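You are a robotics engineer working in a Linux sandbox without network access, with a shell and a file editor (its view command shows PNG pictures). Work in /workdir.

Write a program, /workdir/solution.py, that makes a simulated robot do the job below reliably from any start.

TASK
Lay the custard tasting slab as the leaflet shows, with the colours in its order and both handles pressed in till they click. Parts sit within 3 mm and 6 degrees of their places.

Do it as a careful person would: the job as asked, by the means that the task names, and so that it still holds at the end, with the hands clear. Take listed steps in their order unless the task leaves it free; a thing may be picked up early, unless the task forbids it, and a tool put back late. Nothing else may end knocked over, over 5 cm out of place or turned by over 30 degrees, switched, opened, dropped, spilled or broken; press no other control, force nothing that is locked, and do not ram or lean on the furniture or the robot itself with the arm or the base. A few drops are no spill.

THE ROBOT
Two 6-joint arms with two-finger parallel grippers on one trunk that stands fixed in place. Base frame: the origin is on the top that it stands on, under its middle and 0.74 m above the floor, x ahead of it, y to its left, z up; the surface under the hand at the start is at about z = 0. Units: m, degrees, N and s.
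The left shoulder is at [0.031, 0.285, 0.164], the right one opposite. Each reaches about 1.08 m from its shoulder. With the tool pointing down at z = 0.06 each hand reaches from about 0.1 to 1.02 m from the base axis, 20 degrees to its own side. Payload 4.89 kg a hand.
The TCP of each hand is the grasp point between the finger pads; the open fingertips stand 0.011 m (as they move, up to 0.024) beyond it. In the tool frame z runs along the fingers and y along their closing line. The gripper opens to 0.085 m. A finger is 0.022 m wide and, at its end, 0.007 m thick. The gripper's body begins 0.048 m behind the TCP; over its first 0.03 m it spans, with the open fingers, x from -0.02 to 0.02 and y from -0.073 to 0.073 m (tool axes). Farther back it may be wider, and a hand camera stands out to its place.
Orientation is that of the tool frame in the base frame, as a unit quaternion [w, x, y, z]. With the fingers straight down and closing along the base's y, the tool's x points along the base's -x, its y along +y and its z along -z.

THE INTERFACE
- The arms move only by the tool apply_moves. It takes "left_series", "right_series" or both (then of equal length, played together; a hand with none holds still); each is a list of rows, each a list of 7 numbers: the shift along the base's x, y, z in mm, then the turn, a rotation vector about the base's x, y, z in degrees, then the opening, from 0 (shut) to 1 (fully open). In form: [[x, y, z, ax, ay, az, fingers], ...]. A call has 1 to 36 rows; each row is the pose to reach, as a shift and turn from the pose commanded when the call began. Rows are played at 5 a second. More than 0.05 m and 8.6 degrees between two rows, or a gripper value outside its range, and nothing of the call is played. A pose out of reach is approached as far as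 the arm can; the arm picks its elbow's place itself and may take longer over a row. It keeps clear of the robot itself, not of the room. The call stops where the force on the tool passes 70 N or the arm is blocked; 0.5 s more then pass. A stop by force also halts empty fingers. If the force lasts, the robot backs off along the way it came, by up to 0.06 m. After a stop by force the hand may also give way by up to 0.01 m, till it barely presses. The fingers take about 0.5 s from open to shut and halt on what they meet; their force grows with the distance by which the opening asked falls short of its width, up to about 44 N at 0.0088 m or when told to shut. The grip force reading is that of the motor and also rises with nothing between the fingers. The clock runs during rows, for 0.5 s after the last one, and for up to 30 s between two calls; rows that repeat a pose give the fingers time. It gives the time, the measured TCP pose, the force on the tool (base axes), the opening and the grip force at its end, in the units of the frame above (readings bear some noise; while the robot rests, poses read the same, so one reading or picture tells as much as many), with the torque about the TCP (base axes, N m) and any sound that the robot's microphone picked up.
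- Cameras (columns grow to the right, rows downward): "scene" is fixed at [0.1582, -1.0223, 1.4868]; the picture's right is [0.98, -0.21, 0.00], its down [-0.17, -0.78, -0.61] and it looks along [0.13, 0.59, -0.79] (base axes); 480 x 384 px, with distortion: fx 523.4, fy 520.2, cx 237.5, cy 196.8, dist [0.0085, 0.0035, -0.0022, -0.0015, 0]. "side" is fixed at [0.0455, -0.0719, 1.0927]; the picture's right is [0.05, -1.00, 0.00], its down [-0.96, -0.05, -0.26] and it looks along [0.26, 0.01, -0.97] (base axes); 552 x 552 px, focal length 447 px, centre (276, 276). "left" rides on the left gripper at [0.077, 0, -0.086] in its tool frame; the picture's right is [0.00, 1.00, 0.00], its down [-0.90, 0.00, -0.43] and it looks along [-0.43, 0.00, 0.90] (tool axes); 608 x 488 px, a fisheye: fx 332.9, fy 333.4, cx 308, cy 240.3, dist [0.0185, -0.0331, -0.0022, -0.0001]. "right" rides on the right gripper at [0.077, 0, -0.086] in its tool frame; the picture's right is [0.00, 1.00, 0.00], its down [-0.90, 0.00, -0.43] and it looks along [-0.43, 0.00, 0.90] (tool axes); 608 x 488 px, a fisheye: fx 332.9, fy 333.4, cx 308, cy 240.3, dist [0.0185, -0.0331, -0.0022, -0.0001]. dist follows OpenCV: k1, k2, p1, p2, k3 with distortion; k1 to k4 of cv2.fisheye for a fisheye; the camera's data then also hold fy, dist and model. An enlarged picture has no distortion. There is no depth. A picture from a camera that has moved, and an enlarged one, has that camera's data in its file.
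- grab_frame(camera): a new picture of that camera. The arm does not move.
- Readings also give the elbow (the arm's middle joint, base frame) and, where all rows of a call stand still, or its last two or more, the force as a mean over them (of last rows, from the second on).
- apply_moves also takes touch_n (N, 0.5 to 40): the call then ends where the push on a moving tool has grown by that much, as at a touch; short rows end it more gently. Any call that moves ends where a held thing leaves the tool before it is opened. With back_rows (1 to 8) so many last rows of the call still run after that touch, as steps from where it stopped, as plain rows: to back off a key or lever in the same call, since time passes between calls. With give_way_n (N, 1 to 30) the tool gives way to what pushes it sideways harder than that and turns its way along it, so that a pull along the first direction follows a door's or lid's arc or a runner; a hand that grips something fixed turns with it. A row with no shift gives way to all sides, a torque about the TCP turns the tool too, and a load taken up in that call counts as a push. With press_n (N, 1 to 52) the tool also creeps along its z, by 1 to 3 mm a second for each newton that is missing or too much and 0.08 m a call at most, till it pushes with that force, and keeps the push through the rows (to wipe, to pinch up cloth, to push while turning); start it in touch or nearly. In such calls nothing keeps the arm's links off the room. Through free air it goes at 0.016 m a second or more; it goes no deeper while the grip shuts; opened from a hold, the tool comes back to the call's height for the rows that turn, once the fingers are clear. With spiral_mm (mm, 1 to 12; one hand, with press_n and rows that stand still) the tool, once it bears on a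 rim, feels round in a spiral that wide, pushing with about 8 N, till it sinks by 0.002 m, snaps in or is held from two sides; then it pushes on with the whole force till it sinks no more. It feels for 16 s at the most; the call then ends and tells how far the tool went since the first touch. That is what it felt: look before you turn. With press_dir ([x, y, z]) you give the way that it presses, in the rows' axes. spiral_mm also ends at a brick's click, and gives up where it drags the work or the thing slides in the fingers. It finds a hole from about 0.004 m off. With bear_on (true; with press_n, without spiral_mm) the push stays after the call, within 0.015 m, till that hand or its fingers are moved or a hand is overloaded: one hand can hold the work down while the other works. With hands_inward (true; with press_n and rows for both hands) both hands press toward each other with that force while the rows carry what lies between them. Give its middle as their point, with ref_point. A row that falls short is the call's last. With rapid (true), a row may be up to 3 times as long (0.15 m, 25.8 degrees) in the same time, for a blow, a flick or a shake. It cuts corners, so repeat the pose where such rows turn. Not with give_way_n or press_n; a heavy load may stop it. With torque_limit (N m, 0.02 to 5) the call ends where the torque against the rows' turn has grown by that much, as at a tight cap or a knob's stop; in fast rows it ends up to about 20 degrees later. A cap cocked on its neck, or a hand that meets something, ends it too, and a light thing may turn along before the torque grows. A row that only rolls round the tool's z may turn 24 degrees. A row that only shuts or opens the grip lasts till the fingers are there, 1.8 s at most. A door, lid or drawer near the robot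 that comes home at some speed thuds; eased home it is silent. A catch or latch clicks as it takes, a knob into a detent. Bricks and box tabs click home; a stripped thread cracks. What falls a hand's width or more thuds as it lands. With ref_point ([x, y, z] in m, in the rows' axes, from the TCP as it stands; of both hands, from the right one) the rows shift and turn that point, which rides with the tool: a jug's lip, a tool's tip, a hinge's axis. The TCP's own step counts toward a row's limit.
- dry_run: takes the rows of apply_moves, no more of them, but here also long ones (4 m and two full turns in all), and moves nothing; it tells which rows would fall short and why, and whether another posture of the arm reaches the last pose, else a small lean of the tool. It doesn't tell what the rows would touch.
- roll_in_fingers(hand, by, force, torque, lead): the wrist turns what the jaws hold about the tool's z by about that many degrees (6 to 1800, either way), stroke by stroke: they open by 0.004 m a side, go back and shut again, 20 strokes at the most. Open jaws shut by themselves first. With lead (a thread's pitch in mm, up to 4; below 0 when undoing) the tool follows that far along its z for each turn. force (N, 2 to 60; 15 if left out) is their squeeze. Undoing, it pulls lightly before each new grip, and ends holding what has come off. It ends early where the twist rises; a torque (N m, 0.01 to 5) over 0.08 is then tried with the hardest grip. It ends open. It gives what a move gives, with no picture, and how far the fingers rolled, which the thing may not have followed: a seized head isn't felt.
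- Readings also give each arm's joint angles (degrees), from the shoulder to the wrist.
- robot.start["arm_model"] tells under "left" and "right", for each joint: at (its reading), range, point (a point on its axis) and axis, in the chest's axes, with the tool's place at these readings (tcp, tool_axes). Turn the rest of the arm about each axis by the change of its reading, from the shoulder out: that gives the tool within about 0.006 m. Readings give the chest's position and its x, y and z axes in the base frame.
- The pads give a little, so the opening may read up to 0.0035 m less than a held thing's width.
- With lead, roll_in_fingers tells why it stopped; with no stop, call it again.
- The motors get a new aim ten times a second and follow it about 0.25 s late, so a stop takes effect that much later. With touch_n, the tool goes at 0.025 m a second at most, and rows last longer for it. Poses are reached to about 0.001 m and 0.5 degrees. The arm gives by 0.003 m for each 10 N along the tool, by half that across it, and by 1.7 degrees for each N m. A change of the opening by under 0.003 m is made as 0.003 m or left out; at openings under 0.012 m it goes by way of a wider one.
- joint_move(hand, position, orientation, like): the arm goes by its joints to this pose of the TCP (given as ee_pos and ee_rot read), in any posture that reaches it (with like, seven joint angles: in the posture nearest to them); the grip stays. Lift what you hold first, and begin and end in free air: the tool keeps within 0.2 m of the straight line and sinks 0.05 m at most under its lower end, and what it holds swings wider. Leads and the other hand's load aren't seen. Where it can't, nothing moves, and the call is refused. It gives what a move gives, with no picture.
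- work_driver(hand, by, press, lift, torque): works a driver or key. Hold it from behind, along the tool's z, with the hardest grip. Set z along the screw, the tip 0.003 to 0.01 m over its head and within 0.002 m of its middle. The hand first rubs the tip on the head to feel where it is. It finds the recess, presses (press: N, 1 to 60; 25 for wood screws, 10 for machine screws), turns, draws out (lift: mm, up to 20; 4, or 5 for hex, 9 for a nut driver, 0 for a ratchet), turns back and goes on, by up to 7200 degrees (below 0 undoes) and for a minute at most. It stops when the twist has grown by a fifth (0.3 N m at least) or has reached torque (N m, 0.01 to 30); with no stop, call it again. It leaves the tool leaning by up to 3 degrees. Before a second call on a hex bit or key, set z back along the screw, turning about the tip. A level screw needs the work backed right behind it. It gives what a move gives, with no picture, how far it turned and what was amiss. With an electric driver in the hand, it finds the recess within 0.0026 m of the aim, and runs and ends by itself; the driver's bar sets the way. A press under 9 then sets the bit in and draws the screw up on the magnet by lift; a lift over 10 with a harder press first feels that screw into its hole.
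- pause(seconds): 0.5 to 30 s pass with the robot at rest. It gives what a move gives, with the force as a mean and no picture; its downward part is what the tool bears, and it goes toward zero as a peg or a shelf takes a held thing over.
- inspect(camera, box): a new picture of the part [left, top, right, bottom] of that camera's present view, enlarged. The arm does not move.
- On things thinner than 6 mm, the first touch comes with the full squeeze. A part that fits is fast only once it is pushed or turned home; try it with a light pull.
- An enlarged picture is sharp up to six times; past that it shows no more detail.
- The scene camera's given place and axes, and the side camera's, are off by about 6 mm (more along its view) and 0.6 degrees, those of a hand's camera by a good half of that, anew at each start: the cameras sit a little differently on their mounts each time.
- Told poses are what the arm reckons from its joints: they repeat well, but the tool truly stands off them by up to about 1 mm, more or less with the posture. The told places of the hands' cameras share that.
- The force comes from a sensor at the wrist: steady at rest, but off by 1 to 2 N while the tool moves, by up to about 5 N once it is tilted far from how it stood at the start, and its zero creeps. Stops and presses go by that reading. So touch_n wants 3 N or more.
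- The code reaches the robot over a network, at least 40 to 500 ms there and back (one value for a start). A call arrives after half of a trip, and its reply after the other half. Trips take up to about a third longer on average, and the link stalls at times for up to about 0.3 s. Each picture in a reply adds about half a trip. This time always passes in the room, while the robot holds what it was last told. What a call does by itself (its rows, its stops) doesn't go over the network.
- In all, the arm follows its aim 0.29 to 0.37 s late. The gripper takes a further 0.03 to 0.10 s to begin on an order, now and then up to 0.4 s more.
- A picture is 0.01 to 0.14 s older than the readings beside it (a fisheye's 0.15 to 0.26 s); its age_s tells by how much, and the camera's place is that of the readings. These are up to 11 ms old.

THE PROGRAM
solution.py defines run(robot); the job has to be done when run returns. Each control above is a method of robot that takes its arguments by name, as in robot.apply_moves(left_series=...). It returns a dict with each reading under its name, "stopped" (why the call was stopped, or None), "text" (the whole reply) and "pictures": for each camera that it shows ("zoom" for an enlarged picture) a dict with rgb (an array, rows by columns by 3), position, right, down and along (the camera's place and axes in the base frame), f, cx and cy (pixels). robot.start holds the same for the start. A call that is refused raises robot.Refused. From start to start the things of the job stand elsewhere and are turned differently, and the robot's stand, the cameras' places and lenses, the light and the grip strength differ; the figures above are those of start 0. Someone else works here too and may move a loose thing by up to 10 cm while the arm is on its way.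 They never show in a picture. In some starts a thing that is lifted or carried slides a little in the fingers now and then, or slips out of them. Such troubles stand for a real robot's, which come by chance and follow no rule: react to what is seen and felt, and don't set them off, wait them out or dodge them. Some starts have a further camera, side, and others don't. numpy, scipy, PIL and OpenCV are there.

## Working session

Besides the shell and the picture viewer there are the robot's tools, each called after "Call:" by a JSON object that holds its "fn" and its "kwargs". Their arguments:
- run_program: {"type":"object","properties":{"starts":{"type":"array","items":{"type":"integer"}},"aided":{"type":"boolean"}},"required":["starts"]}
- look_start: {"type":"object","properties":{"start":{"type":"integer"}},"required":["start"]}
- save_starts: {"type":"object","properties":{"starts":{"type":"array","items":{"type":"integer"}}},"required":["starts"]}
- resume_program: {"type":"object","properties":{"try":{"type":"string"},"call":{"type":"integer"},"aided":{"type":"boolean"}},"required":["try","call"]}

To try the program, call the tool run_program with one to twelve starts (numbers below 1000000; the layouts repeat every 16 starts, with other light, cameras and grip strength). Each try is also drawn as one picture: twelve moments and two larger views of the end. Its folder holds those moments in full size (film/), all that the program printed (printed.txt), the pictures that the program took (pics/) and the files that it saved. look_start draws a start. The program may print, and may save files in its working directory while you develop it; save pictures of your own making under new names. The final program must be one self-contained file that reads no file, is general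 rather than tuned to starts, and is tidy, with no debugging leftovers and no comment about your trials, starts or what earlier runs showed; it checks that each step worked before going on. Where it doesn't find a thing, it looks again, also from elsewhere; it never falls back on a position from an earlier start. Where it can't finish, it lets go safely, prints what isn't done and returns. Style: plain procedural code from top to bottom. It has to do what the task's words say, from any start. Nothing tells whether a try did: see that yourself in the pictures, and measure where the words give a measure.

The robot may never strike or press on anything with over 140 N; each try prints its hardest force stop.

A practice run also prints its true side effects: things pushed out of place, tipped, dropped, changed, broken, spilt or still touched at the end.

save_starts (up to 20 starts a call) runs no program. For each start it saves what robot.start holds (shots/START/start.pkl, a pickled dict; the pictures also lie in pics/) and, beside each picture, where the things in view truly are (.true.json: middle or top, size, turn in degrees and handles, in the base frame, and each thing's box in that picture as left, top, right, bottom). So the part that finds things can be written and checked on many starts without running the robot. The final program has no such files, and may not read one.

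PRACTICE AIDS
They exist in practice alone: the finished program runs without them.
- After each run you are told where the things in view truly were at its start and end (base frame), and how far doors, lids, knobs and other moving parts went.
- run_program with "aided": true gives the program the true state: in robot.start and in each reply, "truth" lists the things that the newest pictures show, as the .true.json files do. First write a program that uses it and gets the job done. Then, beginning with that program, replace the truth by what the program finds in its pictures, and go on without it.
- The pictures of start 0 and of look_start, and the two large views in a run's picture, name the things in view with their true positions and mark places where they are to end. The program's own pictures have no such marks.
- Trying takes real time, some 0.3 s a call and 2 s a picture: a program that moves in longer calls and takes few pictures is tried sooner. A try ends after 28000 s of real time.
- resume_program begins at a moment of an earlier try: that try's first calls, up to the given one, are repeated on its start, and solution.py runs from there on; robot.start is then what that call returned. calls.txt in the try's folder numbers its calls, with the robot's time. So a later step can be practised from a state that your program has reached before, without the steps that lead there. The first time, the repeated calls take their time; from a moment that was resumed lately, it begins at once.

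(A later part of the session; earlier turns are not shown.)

```bash
cd /workdir; grep -v -e register runs/026_start3/log.txt | grep -A14 'JOB shaker' | cut -c1-200; grep -v -e register runs/026_start9/log.txt | grep -A40 'JOB spoon at -115' | grep -v recheck | cut -c1-200; cat src/e_search.py
```

```text
1085 1288 JOB shaker at 0 mm
1085 1289 plan shaker [0.245 0.248 0.0162] (left 2.9 [0.0000 0.0000 0.0440] 0.0486 45.0)
1094 1296 pregrasp shaker 0.915 mm[-0.2 0.3 -0.0] deg[-0.3 0.1 0.1]
1094 1296    pic 065_pre_shaker
1099 1300 at mm[-1.0 -0.2 0.1] deg[0.1 0.1 -0.4] (-1.4 -1.1 -3.7) False
1101 1301 grip left shaker 0.0319 0.0326 (-1.1 -0.900 -3.9)
1104 1305 carry left 1.4 None
1110 1312 DROP shaker [0.317 0.185 0.147]
1112 1314    | left 1 heard: thud
1113 1316 MISHAP shaker at 0 mm the shaker slipped out
1128 1332 recheck board 0.865 mm[1.5 0.3 -0.2] deg[-0.1 -0.1 -0.0]
1128 1335    pic 066_survey_slab
1156 1358 recheck board 0.951 mm[0.0 0.1 -0.3] deg[-0.3 -0.1 -0.0]
1156 1361    pic 067_survey_slab
1180 1382 recheck board 0.913 mm[-1.2 -0.2 -0.3] deg[-0.0 0.0 -0.1]
1203 1423 JOB spoon at -115 mm
1203 1426 plan spoon [0.436 -0.209 0.0252] (right 4.3 [0.0000 0.0000 -0.0180] 0.0248 0.0001)
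1216 1436 pregrasp spoon 0.815 mm[0.2 1.0 0.0] deg[0.1 0.9 0.7]
1216 1436    pic 070_pre_spoon
1220 1439 at mm[0.1 0.2 0.0] deg[-0.1 -0.1 -0.3] (-0.200 0.400 0.900) False
1221 1440 grip right spoon 0.0084 0.0088 (-0.100 0.400 0.600)
1223 1443 carry right None 3.8
1224 1445 DROP spoon [0.399 -0.150 0.0960]
1225 1446    | right 1 heard: thud
1226 1447 MISHAP spoon at -115 mm the spoon slipped out
1248 1478    pic 071_survey_slab
1248 1487 plan spoon [0.391 -0.132 0.0048] None
1287 1521 push down mm[0.2 0.2 -0.2] deg[0.1 0.1 -0.2] (-0.200 -0.100 0.400) False
1288 1524 push end mm[-2.6 12.4 0.3] deg[-0.2 0.0 0.0] (-1.0 -1.5 0.0000) [-0.0045 0.0195 0.0000]
1290 1526 MISHAP spoon at -115 mm no grip on the spoon is free
1310 1558    pic 072_survey_slab
1310 1571 plan spoon [0.390 -0.125 0.0043] None
1353 1603 push down mm[0.5 0.0 -0.2] deg[-0.2 0.0 0.0] (0.0000 0.300 0.600) False
1356 1607 push end mm[-40.0 -2.8 0.6] deg[0.4 -0.1 0.0] (-0.200 0.100 0.300) [-0.0399 -0.0027 0.0000]
1357 1608 MISHAP spoon at -115 mm no grip on the spoon is free
1378 1640    pic 073_survey_slab
1378 1651 plan spoon [0.383 -0.124 0.0041] None
1418 1680 push down mm[-0.1 0.7 -0.1] deg[0.2 0.0 0.4] (-0.700 0.100 -0.100) False
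1419 1681 push end mm[-5.3 2.8 0.0] deg[-0.0 0.0 -0.1] (-0.600 0.600 0.200) [-0.0178 0.0091 0.0000]
1421 1683 MISHAP spoon at -115 mm no grip on the spoon is free
1442 1713    pic 074_survey_slab
1442 1725 plan spoon [0.379 -0.123 0.0044] None
1483 1754 push down mm[-0.4 0.5 0.5] deg[-0.2 -0.2 -0.0] (-0.600 0.500 0.300) False
1485 1757 push end mm[-35.0 -1.9 0.0] deg[0.1 -0.1 0.0] (0.100 0.700 0.200) [-0.0350 -0.0018 0.0000]


# ---------------------------------------------------------------- finding things by their colours
# A tint is the mean and the spread of three mixes of log red, green and blue against the marble: warmth, purple, level.

MIXES = np.float32([[0.5, 0, -0.5], [0.64, -1, 0.36], [0, 1, 0]])
TINTS = {'wood': ((0.54, 0.04, -1.0), (0.13, 0.045, 0.65)), 'table': ((-0.06, -0.37, -0.85), (0.12, 0.07, 0.65)),
         'marble': ((0, 0, -0.1), (0.07, 0.03, 0.45)), 'dark': ((0.21, 0.09, -2.5), (0.1, 0.04, 0.45)),
         'paper': ((0.2, -0.01, -0.6), (0.1, 0.04, 0.5)), 'gold': ((1.2, -0.3, -1.2), (0.35, 0.11, 0.9)),
         'custard': ((1.28, -0.17, -1.2), (0.28, 0.17, 0.7)), 'yellow': ((0.93, -0.32, -0.5), (0.17, 0.09, 0.65)),
         'brown': ((0.66, 0.21, -2.05), (0.24, 0.065, 0.6)), 'pink': ((0.53, 1.1, -1.7), (0.15, 0.32, 0.7)),
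         'green': ((0.55, -0.77, -0.85), (0.15, 0.17, 0.6)), 'blue': ((-0.3, 0, -2.0), (0.35, 0.1, 0.5)),
         'steel': ((0, 0.01, -0.5), (0.19, 0.06, 0.9)), 'glass': ((0.04, -0.07, -0.4), (0.16, 0.08, 0.75))}
LOOK_ALIKE = ({'gold', 'custard'}, {'gold', 'yellow'}, {'marble', 'steel', 'glass'}, {'paper', 'steel', 'glass'},
              {'blue', 'steel'}, {'blue', 'dark'}, {'wood', 'dark'}, {'wood', 'paper'})
EASILY_MISTAKEN = {'spoon': [turn(Z, degrees) for degrees in (-35, 35, -70, 70, 180)], 'tag': [turn(Y, 90)],
                   'lid': [turn(axis, degrees) for degrees in (-90, -45, -15, 15, 45, 90) for axis in (X, Y)],
                   'board': [pose(length * axis) for length in (-0.065, -0.03, 0.03, 0.065) for axis in (X, Y)]}
UNSEEN = 0.18
ON_TABLE = springs((20, 20, 0.5), (0.1, 0.1, 10))


def colour_map(view, colour):
    """For each pixel, the chance that it shows the colour."""
    if not view.maps:
        features, likely = cv2.split((np.log(view.light + 0.003) - np.float32(state.white[view.hand])) @ MIXES.T), {}
        for name, (means, spreads) in TINTS.items():
            off = sum(((feature - mean) / spread) ** 2 for feature, mean, spread in zip(features, means, spreads))
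            likely[name] = (1 + off / 8) ** -5.5 * ((3 if name in ('wood', 'table') else 1) / float(np.prod(spreads)))
        for name in TINTS:
            rivals = sum(likely[other] for other in TINTS if other == name or not any({name, other} <= a for a in LOOK_ALIKE))
            view.maps[name] = np.uint8(255 * likely[name] / (rivals + 0.02))
    return view.maps[colour] / np.float32(255)


def painted(view, solids):
    """The pixels that convex solids cover."""
    mask = np.zeros(view.light.shape[:2], np.uint8)
    for vertices in solids:
        if ((vertices - view.pose[:3, 3]) @ view.pose[:3, 2] > 0.01).all():
            cv2.fillConvexPoly(mask, cv2.convexHull(np.int32(project(view, vertices).round())), 1)
    return cv2.dilate(mask, np.ones((3, 3))) > 0


def colour_clues(view, thing):
    """The maps of the thing's colours, where the fingers and the known things do not account for them.

    A thing that has fallen may show only dull or glassy sides, so for it any small patch of a foreign colour counts a little.
    """
    arm, known = view.arms[view.hand], {}
    for other in state.things:
        for vertices, colour in other.shape.pieces if other.pose is not None else ():
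            known.setdefault(colour.replace('fixture', 'wood'), []).append(apply(other.pose, vertices))
    covered = painted(view, np.split(box_points(arm.pose, arm.boxes[:8])[0], 8) + known.pop('paper', []))
    foreign = (1 - colour_map(view, 'table')) * ~covered
    for colour, solids in known.items():
        where = painted(view, solids)
        foreign *= 1 - where * colour_map(view, colour)
        covered |= where & (colour not in ('marble', 'wood'))

    def patches(image):
        return np.maximum(image - cv2.blur(image, (int(0.12 / view.pose[2, 3] * view.f),) * 2), 0)

    clues = {}
    for colour in thing.shape.probes:
        dull = colour in ('brown', 'blue', 'steel')
        chance = patches(colour_map(view, colour)) if dull else colour_map(view, colour)
        if thing.last_place is not None and (dull or thing.shape is LID):
            chance = np.maximum(chance, 0.65 * patches(foreign) * ~covered)
        clues[colour] = cv2.GaussianBlur(np.where(covered, np.maximum(chance * foreign, UNSEEN), chance), (0, 0), 1.5)
    return clues


def colour_score(form, views, clues, poses):
    """For each pose, how well the pictures show the shape's colours there."""
    scores = []
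    for colour, (points, normals) in form.probes.items():
        found = weight = 0
        for view, maps in zip(views, clues):
            local = np.float32(inverse(view.pose) @ poses)
            axes, origin = local[:, :3, :3], local[:, :3, 3:]
            seen = axes @ np.float32(points.T) + origin
            pixels = (seen[:, :2] / np.maximum(seen[:, 2:], 0.01) * view.f).transpose(0, 2, 1) + view.centre
            facing = np.maximum(0, -unit((origin * axes).sum(1)) @ np.float32(normals.T))
            values = sample(maps[colour], pixels)
            facing = np.where(np.isnan(values), 0.3 * facing, facing)
            found, weight = found + (facing * np.nan_to_num(values, nan=UNSEEN)).sum(1), weight + facing.sum(1)
        scores.append((found + UNSEEN / 5) / (weight + 0.2))
    return np.sqrt(scores[0] * np.mean(scores, axis=0))


def random_turns(spreads, count):
    return Rotation.from_rotvec(rng.normal(size=(count, 3)) * spreads, degrees=True).as_matrix()


def lowest(form, poses):
    return (poses[:, 2, :3] @ form.corners.T).min(1) + poses[:, 2, 3]


def coloured_spots(views, clues, heights):
    """For each row of heights, the point at one of them that best shows the colour in all the views."""
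    spots = []
    for view, clue, some in zip(views, clues, np.array_split(heights, len(views))):
        chances = np.float64(clue.ravel() * (clue.ravel() > 0.45)) + 1e-9
        rows, columns = np.unravel_index(rng.choice(clue.size, some.shape, p=chances / chances.sum()), clue.shape)
        rays = np.dstack([(np.dstack([columns, rows]) - view.centre) / view.f, np.ones(some.shape)]) @ view.pose[:3, :3].T
        spots.append(view.pose[:3, 3] + rays * ((some - view.pose[2, 3]) / np.minimum(rays[..., 2], -0.1))[..., None])
    spots = np.vstack(spots)
    agreement = sum(np.nan_to_num(sample(clue, project(view, spots)), nan=UNSEEN) for view, clue in zip(views, clues))
    return spots[np.arange(len(spots)), agreement.argmax(1)]


def random_poses(form, views, clues, rest, count):
    """Poses near a way of resting, or turned anyhow, that put some point of the shape where its main colour shows."""
    poses, (colour, (points, _)) = np.tile(np.eye(4), (count, 1, 1)), next(iter(form.probes.items()))
    if rest is None:
        poses[:, :3, :3] = random_turns(999, count)
    else:
        poses[:, :3, :3] = random_turns((0, 0, 999), count) @ random_turns(np.multiply((6, 6, 0), form.loose), count) @ rest[:3, :3]
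    anchors = np.einsum('nij,nj->ni', poses[:, :3, :3], points[rng.integers(len(points), size=count)])
    grounds = rng.choice([0, 0, 9, 9, 9, 14, 22, 22, 30, 40, 50], (count, 12 if form.loose else 1)) * MM * form.loose
    heights = grounds + (anchors[:, 2] - lowest(form, poses))[:, None]
    poses[:, :3, 3] = coloured_spots(views, [maps[colour] for maps in clues], heights) - anchors
    return poses


def oddness(form, poses, rest):
    """A penalty for floating, sunk and tilted poses, and for those off the table."""
    middles = poses[:, :3] @ np.append(form.middle, 1)
    tilted = 0 if rest is None else 0.6 * (1 - poses[:, 2, :3] @ rest[2, :3])
    return 40 * np.maximum(0, np.abs(lowest(form, poses) - 0.028) - 0.03) + tilted + (np.abs(middles[:, :2] - (0.41, 0.04)) > (0.3, 0.66)).any(1)


def best_distinct(form, poses, scores, count, spacing):
    """The indices of the best poses, of which no two put the shape in nearly the same place."""
    order = np.argsort(-scores)
    marks = poses[order, :3] @ np.c_[[form.middle, form.middle + Z * form.radius / 2], [1, 1]].T
    chosen = []
    while len(order) and len(chosen) < count:
        chosen.append(order[0])
        apart = np.abs(marks - marks[0]).max((1, 2)) > spacing
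        order, marks = order[apart], marks[apart]
    return chosen


def likely_poses(form, views, clues, rests, count):
    """For each way of resting, up to so many poses at which the shape's colours show in the pictures."""
    found = []
    for rest in rests:
        poses = random_poses(form, views, clues, rest, 6000)
        scores = colour_score(form, views, clues, poses) - oddness(form, poses, rest)
        poses = poses[best_distinct(form, poses, scores, 8 * count, form.radius / 4)]
        for step in np.geomspace(0.12, 0.012, 18):
            trials = np.repeat(poses, 10, axis=0)
            freedom = (np.arange(len(trials)) % 10 > 0)[:, None] * step
            middles = trials[:, :3] @ np.append(form.middle, 1)
            middles += rng.normal(size=middles.shape) * freedom * (1, 1, form.loose) * form.radius * 0.7
            trials[:, :3, :3] = random_turns(freedom * (form.loose, form.loose, 1) * 60, len(trials)) @ trials[:, :3, :3]
            trials[:, :3, 3] = middles - trials[:, :3, :3] @ form.middle
            scores = (colour_score(form, views, clues, trials) - oddness(form, trials, rest)).reshape(-1, 10)
            poses = trials[np.arange(len(poses)) * 10 + scores.argmax(1)]
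        scores = scores.max(1)
        found += [poses[i] for i in best_distinct(form, poses, scores, count, form.radius / 3) if scores[i] > 0.22]
    return found


def sightings(thing, views, T):
    """In how many of the views most of the thing shows."""
    points = apply(T, thing.shape.corners)
    inside = [(np.abs(project(view, points) - view.light.shape[0] / 2) < view.light.shape[0] / 2).all(1) for view in views]
    return sum(np.mean(some & ~hidden(view, points, thing)) > 0.45 for view, some in zip(views, inside))


def clashes(form, T):
    """Whether a known part already fills much of that place."""
    skins = [apply(other.pose, other.shape.skin) for other in state.things if other.pose is not None and other.shape.loose]
    return bool(skins) and np.mean(cKDTree(np.vstack(skins)).query(apply(T, form.skin))[0] < 3 * MM) > 0.3


def print_upward(views, T):
    """A tag's pose, turned over if its print shows in the lower half."""
    band = block(np.arange(-14, 14, 0.5), [0], np.arange(4, 12, 0.5))
    busy = np.zeros(2)
    for view, half in itertools.product(views, range(2)):
        facing = unit(view.pose[:3, 3] - T[:3, 3]) @ T[:3, 1]
        points = apply(T, (band * (1, 1, 1 - 2 * half) + (0, 1.5 * np.sign(facing), 18)) * MM)
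        level = np.log(sample(view.light, project(view, points).reshape(56, 16, 2), cv2.BORDER_REPLICATE).mean(2) + 0.003)
        busy[half] += facing ** 2 * np.median(np.abs(level[2:] + level[:-2] - 2 * level[1:-1]))
    dev_log('print', busy[1] / busy[0])  # dev
    return T @ shift(z=0.036) @ turn(Y, 180) if busy[1] > 1.15 * busy[0] else T


def buried(thing, T):
    """The share of a thing that would be inside the table or the other things."""
    points = apply(T, thing.shape.skin)
    inside = points[:, 2] < -2 * MM
    for other in state.things:
        if other is not thing and other.pose is not None:
            depths = apply(inverse(other.pose), points) @ other.shape.planes[:, :3].T + other.shape.planes[:, 3]
            inside |= (np.maximum.reduceat(depths, other.shape.firsts, axis=1) < -2 * MM).any(1)
    return inside.mean()


def find(things, views, least_support=0.7):
    """Looks in the views for things of one shape and gives poses to those that it finds."""
    thing, form = things[0], things[0].shape
    fallen = form.loose and thing.last_place is not None
    clues, found = [colour_clues(view, thing) for view in views], []
    guesses = likely_poses(form, views, clues, form.rests + (None, None) * fallen, len(things) + 2 + 2 * fallen)
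    settings = (springs(5, 12), (8, 3)) if form.loose else (ON_TABLE, (24, 8) if form is SLAB else (40, 24, 8))
    fitted = [fit(thing, views, T, *settings) for T in (guesses if form.loose else guesses + [T @ turn(Z, 180) for T in guesses])]
    pivot = pose(next(iter(form.probes.values()))[0].mean(0))
    fitted.sort(key=lambda result: -result[1])
    for rank, (T, support) in enumerate(fitted):
        doubtful = (rank < 2 * fallen or 0.5 < support < 0.8) if form.loose else (rank < 4 and fitted[0][1] < 0.75)
        if doubtful and form.kind in EASILY_MISTAKEN:
            others = [T @ pivot @ change @ inverse(pivot) for change in EASILY_MISTAKEN[form.kind]]
            T, support = best_fit(thing, views, [T, *others], *((springs(3, 12), (6, 3)) if form.loose else settings))
        colour = colour_score(form, views, clues, T[None])[0]
        dev_found(form, T, support, colour, buried(thing, T))  # dev
        if support > (least_support if form.loose else 0.55) and colour > 0.28 and sightings(thing, views, T) >= min(2, len(views)):
            found.append((support * (1 + colour) * (1 - form.loose * buried(thing, T)), T))
    for _, T in sorted(found, key=lambda entry: -entry[0]):
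        missing = [thing for thing in things if thing.pose is None]
        if missing and not (form.loose and clashes(form, T)):
            missing[0].pose = print_upward(views, T) if form.kind == 'tag' else T


def take_white(hand, views, slab):
    """Takes the marble, or while the slab is not found the palest pixels, as that camera's white."""
    if slab.pose is None:
        light = views[0].light[::4, ::4].reshape(-1, 3)
        light = light[np.argsort(np.log(light + 0.003) @ (0, -1, 2))][int(0.93 * len(light)):int(0.98 * len(light))]
    else:
        points, normals = SLAB.probes['marble']
        points = apply(slab.pose, points[normals[:, 2] > 0.9])
        light = np.vstack([sample(view.light, project(view, points)[None])[0] for view in views])
        light = light[light.max(1) <= max(0.93, np.nanpercentile(light.max(1), 15))]
    state.white[hand] = np.log(np.median(light, axis=0) + 0.003)
    for view in views:
        view.maps.clear()


def table_edge(views, starts, outward):
    """How far outward the table's green is seen to go, from these starting points."""
    grid = starts[:, None] + np.arange(0, 0.4, 0.005)[:, None] * outward
    chances = np.array([sample(colour_map(view, 'table'), project(view, grid)) for view in views])
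    green = cv2.blur(np.nan_to_num(chances).max(0), (5, 1)) > 0.5
    return np.percentile([line[np.flatnonzero(row).max(initial=0)] @ outward for line, row in zip(grid, green)], 70)


def find_leaflet(leaflet, view):
    """The paper takes the colour of the light, so it is found by its edges alone."""
    guesses = [shift(x, y) @ turn(Z, -90) for x in np.arange(0.44, 0.65, 0.04) for y in np.arange(-0.2, 0.25, 0.04)]
    found = []
    for guess in guesses:
        if sightings(leaflet, [view], guess):
            T, support = fit(leaflet, [view], guess, springs((20, 20, 3), (0.5, 0.5, 3)), (30, 8))
            shown = (np.abs(project(view, apply(T, LEAFLET.skin)) - view.light.shape[0] / 2) < view.light.shape[0] / 2).all(1)
            found.append((support * shown.mean(), T))
    merit, T = max(found, key=lambda entry: entry[0], default=(0, None))
    leaflet.pose = T if merit > 0.7 else None


def read_order(view, leaflet):
    """The flavours from left to right, as the leaflet's two pictures of the tags show them; None if they are unclear."""
    patch = block(np.arange(-4, 5), np.arange(-3, 4), [0])
    shown = np.zeros((4, 3))
    for place, height in itertools.product(range(4), (42.7, 143.1)):
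        points = apply(SHEET, patch + (-37.5 + 20.5 * place, height - 4.3 * place, 0)) * MM
        light = sample(view.light, project(view, apply(leaflet.pose, points))[None], cv2.BORDER_REPLICATE)[0]
        shown[place] += MIXES @ np.log(np.median(light, axis=0) + 0.003)
    tints = np.array([TINTS[flavour][0] for flavour in FLAVOURS])
    likeness = (shown - shown.mean(0)) / shown.std(0) @ ((tints - tints.mean(0)) / tints.std(0)).T / 12
    order = linear_sum_assignment(-likeness)[1]
    dev_log('leaflet', likeness[range(4), order].sum(), order, leaflet.pose[:3, 3])  # dev
    return [FLAVOURS[i] for i in order] if likeness[range(4), order].sum() > 0.8 else None
```

View /workdir/runs/026_start3/film/11_7782s.png

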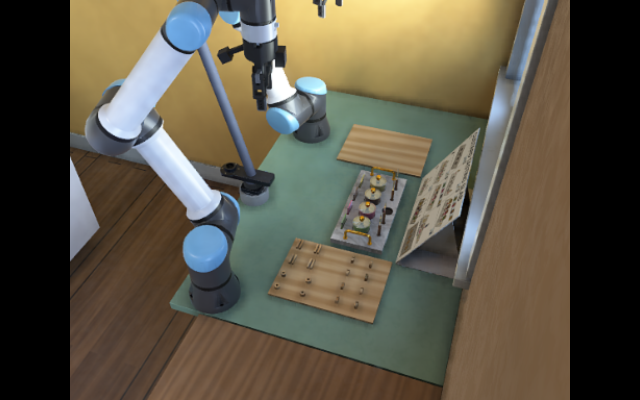

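```bash
cd /workdir && ls runs/026_start3/film; cat t50.py | head -30; for r in runs/0{16,19,21,22}_*; do grep -h -B3 'slipped out' $r/log.txt | grep -v -e register -e ' pic ' | awk -v r=${r##*_} '/MISHAP/{print r, $1, $4,$5,$6,$7, "| before:", prev} !/\|/{prev=$3" "$4" "$5}'; done; grep -v -e register runs/026_start9/log.txt | grep -A130 'JOB spoon at -115' | grep -E 'plan|push end' | cut -c1-120
```

```text
00_0s.png
01_147s.png
02_308s.png
03_756s.png
04_1285s.png
05_1962s.png
06_2687s.png
07_3668s.png
08_4513s.png
09_5554s.png
10_6483s.png
11_7782s.png
import glob,re,collections
S=collections.defaultdict(lambda:[0,0]); R=collections.defaultdict(list)
for f in sorted(glob.glob('runs/01[3-9]_*/log.txt')+glob.glob('runs/02*/log.txt')):
    cur=None; shallow=False; prev=''
    for l in open(f):
        w=l.split()
        if len(w)<3: continue
        if w[2]=='at': shallow=w[-1]=='True'
        if w[2]=='grip':
            m=re.match(r'.*grip (\w+) (.*) (\d\.\d+) (\d\.\d+) \(',l); kind=m.group(2).split()[-1]
            cur=(kind,m.group(4),'shallow' if shallow else '');
            if float(m.group(3))<1e-3: cur=None; continue
            S[cur][0]+=1; t0=float(w[0]); shallow=False
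        if w[2]=='DROP' and cur: S[cur][0]-=.5; cur=None
        if w[2]=='MISHAP' and 'slipped' in l and cur:
            S[cur][1]+=1; R[f.split('/')[1]].append((*cur,float(w[0])-t0,re.sub(r'.*\| ','',prev)[:30] if '|' in prev else '')); cur=None
        prev=l
for k in sorted(S): print(k,S[k])
for k,v in R.items():
    print(k)
    for x in v: print('    ',x)
start100 468 lid at -105 mm | before: grip left lid
start101 413 green pot at 105 | before: grip left green
start107 1070 shaker at 0 mm | before: grip left shaker
start112 214 handle at 162 mm | before: grip right handle
start114 410 pink pot at 35 | before: carry left 0.533
start115 169 handle at -162 mm | before: grip right handle
start115 949 shaker at 0 mm | before: grip left shaker
start114 255 handle at 162 mm | before: grip left handle
start114 305 handle at 162 mm | before: grip right handle
start114 476 brown pot at -35 | before: carry left 0.373
start125 590 lid at 105 mm | before: grip left lid
start125 814 pink tag at 35 | before: grip right pink
start127 874 shaker at 0 mm | before: grip left shaker
start131 240 handle at 162 mm | before: grip right handle
start131 613 lid at -35 mm | before: grip left lid
start131 672 lid at -35 mm | before: grip left lid
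start139 395 brown pot at -35 | before: carry left 0.443
start142 309 yellow pot at -105 | before: grip left yellow
start142 691 brown tag at -35 | before: grip right brown
start143 719 green tag at 105 | before: grip right green
1203 1426 plan spoon [0.436 -0.209 0.0252] (right 4.3 [0.0000 0.0000 -0.0180] 0.0248 0.0001)
1248 1487 plan spoon [0.391 -0.132 0.0048] None
1288 1524 push end mm[-2.6 12.4 0.3] deg[-0.2 0.0 0.0] (-1.0 -1.5 0.0000) [-0.0045 0.0195 0.0000]
1310 1571 plan spoon [0.390 -0.125 0.0043] None
1356 1607 push end mm[-40.0 -2.8 0.6] deg[0.4 -0.1 0.0] (-0.200 0.100 0.300) [-0.0399 -0.0027 0.0000]
1378 1651 plan spoon [0.383 -0.124 0.0041] None
1419 1681 push end mm[-5.3 2.8 0.0] deg[-0.0 0.0 -0.1] (-0.600 0.600 0.200) [-0.0178 0.0091 0.0000]
1442 1725 plan spoon [0.379 -0.123 0.0044] None
1485 1757 push end mm[-35.0 -1.9 0.0] deg[0.1 -0.1 0.0] (0.100 0.700 0.200) [-0.0350 -0.0018 0.0000]
1508 1796 plan spoon [0.378 -0.123 0.0044] None
1542 1820 push end mm[-0.2 3.9 0.3] deg[-0.2 0.0 0.0] (-0.200 -1.2 0.200) [-0.0026 0.0198 0.0000]
1564 1864 plan spoon [0.378 -0.123 0.0043] None
1607 1897 push end mm[-6.4 0.7 0.5] deg[-0.1 -0.2 -0.1] (-0.400 0.500 -0.400) [-0.0192 0.0055 0.0000]
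1629 1939 plan spoon [0.375 -0.123 0.0045] None
1668 1965 push end mm[-24.3 -4.4 0.0] deg[-0.0 -0.1 -0.0] (0.400 -0.400 0.0000) [-0.0246 -0.0043 0.0000]
1694 2009 plan spoon [0.362 -0.122 0.0045] None
1736 2042 push end mm[33.1 -22.4 -0.3] deg[0.0 0.0 0.0] (-1.0 -0.100 0.0000) [0.0331 -0.0225 0.0000]
1758 2083 plan spoon [0.369 -0.124 0.0043] None
1799 2111 push end mm[-8.1 3.5 0.7] deg[-0.3 -0.3 -0.0] (-0.800 -1.3 0.700) [-0.0179 0.0089 0.0000]
1821 2150 plan spoon [0.368 -0.124 0.0048] None
1862 2183 push end mm[9.0 -2.5 -0.7] deg[-0.2 0.3 0.1] (-1.1 -1.5 0.100) [0.0897 -0.0067 0.0000]
1885 2221 plan spoon [0.370 -0.129 0.0055] None
1922 2246 push end mm[12.1 -10.8 0.3] deg[-0.2 0.0 -0.1] (-0.700 0.0000 1.3) [0.0230 -0.0192 0.0000]
1927 2250 plan spoon [0.442 -0.261 0.0245] (right 3.9 [0.0000 0.0000 -0.0220] 0.0248 0.0001)
1989 2329 plan spoon [0.378 -0.135 0.0049] (right 6.2 [0.0000 0.0000 -0.0445] 0.0138 15.0)
2044 2398 plan spoon [0.241 -0.0315 0.0051] (right 4.0 [0.0000 0.0000 -0.0320] 0.0248 0.0001)
```

View /workdir/runs/026_start3/film.png

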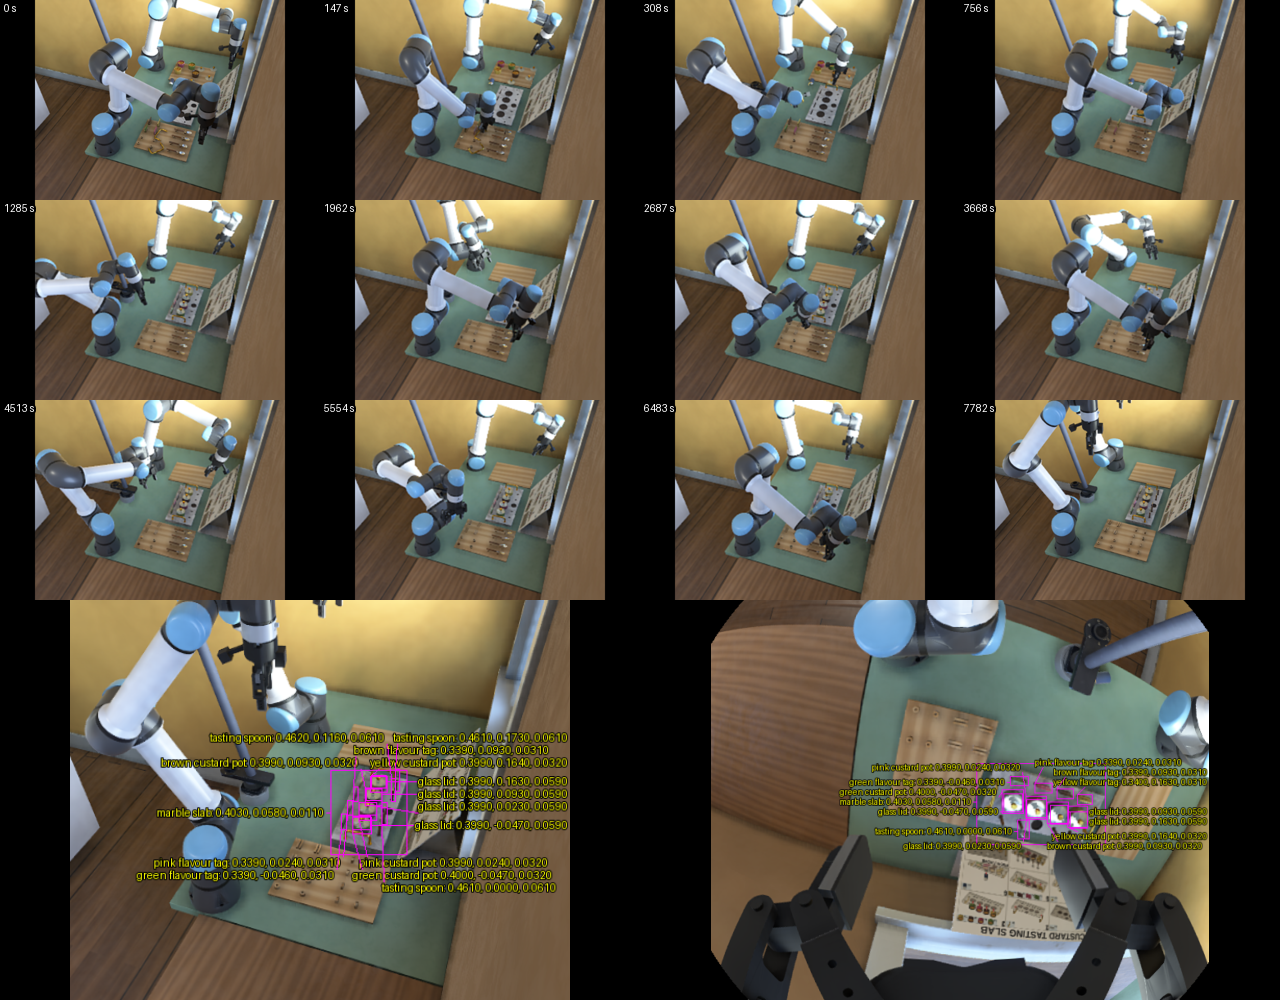

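```bash
cd /workdir; ls; wc -l src/*.py; cat build.py; cat ed.py; cat chk.py
```

```text
base.py
build.py
cache
cal.pkl
cal0.py
cal1.py
cal16.npy
cal16_0.0.npy
cal16_0.5.npy
cal2.py
chk.py
col.pkl
col2.pkl
dev.py
e1.py
e2.py
ed.py
ex1.py
ex2.py
ex3.py
ex4.py
ex5.py
found.pkl
found_old.pkl
gt.pkl
lg.sh
meas.py
meas2.py
mont.py
o0.txt
o1.txt
p1.py
p10.py
p11.py
p12.py
p13.py
p14.py
p15.py
p16.py
p17.py
p18.py
p19.py
p2.py
p20.py
p21.py
p22.py
p23.py
p24.py
p3.py
p4.py
p5.py
p6.py
p7.py
p8.py
p9.py
pics
runs
shots
solution.py
src
src_bak1
src_bak2
src_bak3
src_bak4
src_bak5
src_bak6
src_bak7
start0
t1.py
t10.py
t11.py
t12.py
t13.py
t14.py
t2.py
t20.py
t21.py
t22.py
t23.py
t24.py
t25.py
t26.py
t27.py
t28.py
t29.py
t3.py
t30.py
t31.py
t32.py
t33.py
t34.out
t34.py
t35.py
t36.py
t37.py
t4.py
t40.py
t41.py
t42.py
t43.py
t44.py
t45.py
t46.py
t47.py
t48.py
t49.py
t5.py
t50.py
t51.py
t52.py
t53.py
t54.py
t55.py
t56.py
t57.py
t58.py
t59.py
t6.py
t7.py
t8.out
t8.py
t9.py
v
vis0.py
    72 src/a_head.py
    99 src/b_kin.py
   102 src/c_models.py
   201 src/d_vision.py
   277 src/e_search.py
   108 src/f_room.py
   130 src/g_motion.py
   168 src/h_look.py
   276 src/i_plan.py
   425 src/j_task.py
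    45 src/t_base.py
    46 src/t_data.py
    68 src/t_phys1.py
    43 src/t_phys2.py
    17 src/x_drag.py
    53 src/x_drop.py
    35 src/x_flat.py
    14 src/x_probe.py
    36 src/x_side.py
    72 src/z_dev.py
  2287 total
import sys,re
mods=['a_head','b_kin','c_models','d_vision','e_search','f_room','g_motion','h_look','i_plan','j_task']
s=''.join(open(f'/workdir/src/{m}.py').read().rstrip('\n')+'\n' for m in mods)
s=re.sub(r'\n+(# -{20})',r'\n\n\n\1',s)
if 'final' in sys.argv: s=''.join(l for l in s.splitlines(True) if not l.rstrip().endswith('# dev'))
else:
    s+=open('/workdir/src/z_dev.py').read()
    for f in sys.argv[1:]: s+=open(f).read()
open('/workdir/solution.py','w').write(s); compile(s,'solution.py','exec'); print(len(s.splitlines()),'lines')
def sub(f,a,b):
    f='/workdir/src/'+f+'.py'; s=open(f).read(); assert s.count(a)==1,(f,a,s.count(a)); open(f,'w').write(s.replace(a,b))
def redef(f,name,new):
    import re
    f='/workdir/src/'+f+'.py'; s=open(f).read()
    m=re.search(r'^def '+name+r'\(.*?(?=^\S|\Z)',s,re.S|re.M); 
    i=m.start(); j=re.search(r'\n(?=[^\s#]|# -----)|\Z',s[i:]).start()+i
    open(f,'w').write(s[:i]+(new.strip('\n')+'\n\n\n' if new else '')+s[j:].lstrip('\n'))
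import ast,builtins,sys,symtable
src=open('/workdir/solution.py').read(); top=symtable.symtable(src,'s','exec'); g={s.get_name() for s in top.get_symbols() if s.is_assigned() or s.is_imported() or s.is_namespace()}
used=set()
def walk(t):
    for s in t.get_symbols():
        if s.is_referenced() and (t is top or s.is_global()):
            used.add(s.get_name())
            if s.get_name() not in g and not hasattr(builtins,s.get_name()): print('undefined',s.get_name(),'in',t.get_name())
    for c in t.get_children(): walk(c)
walk(top); print('unused',g-used)
```

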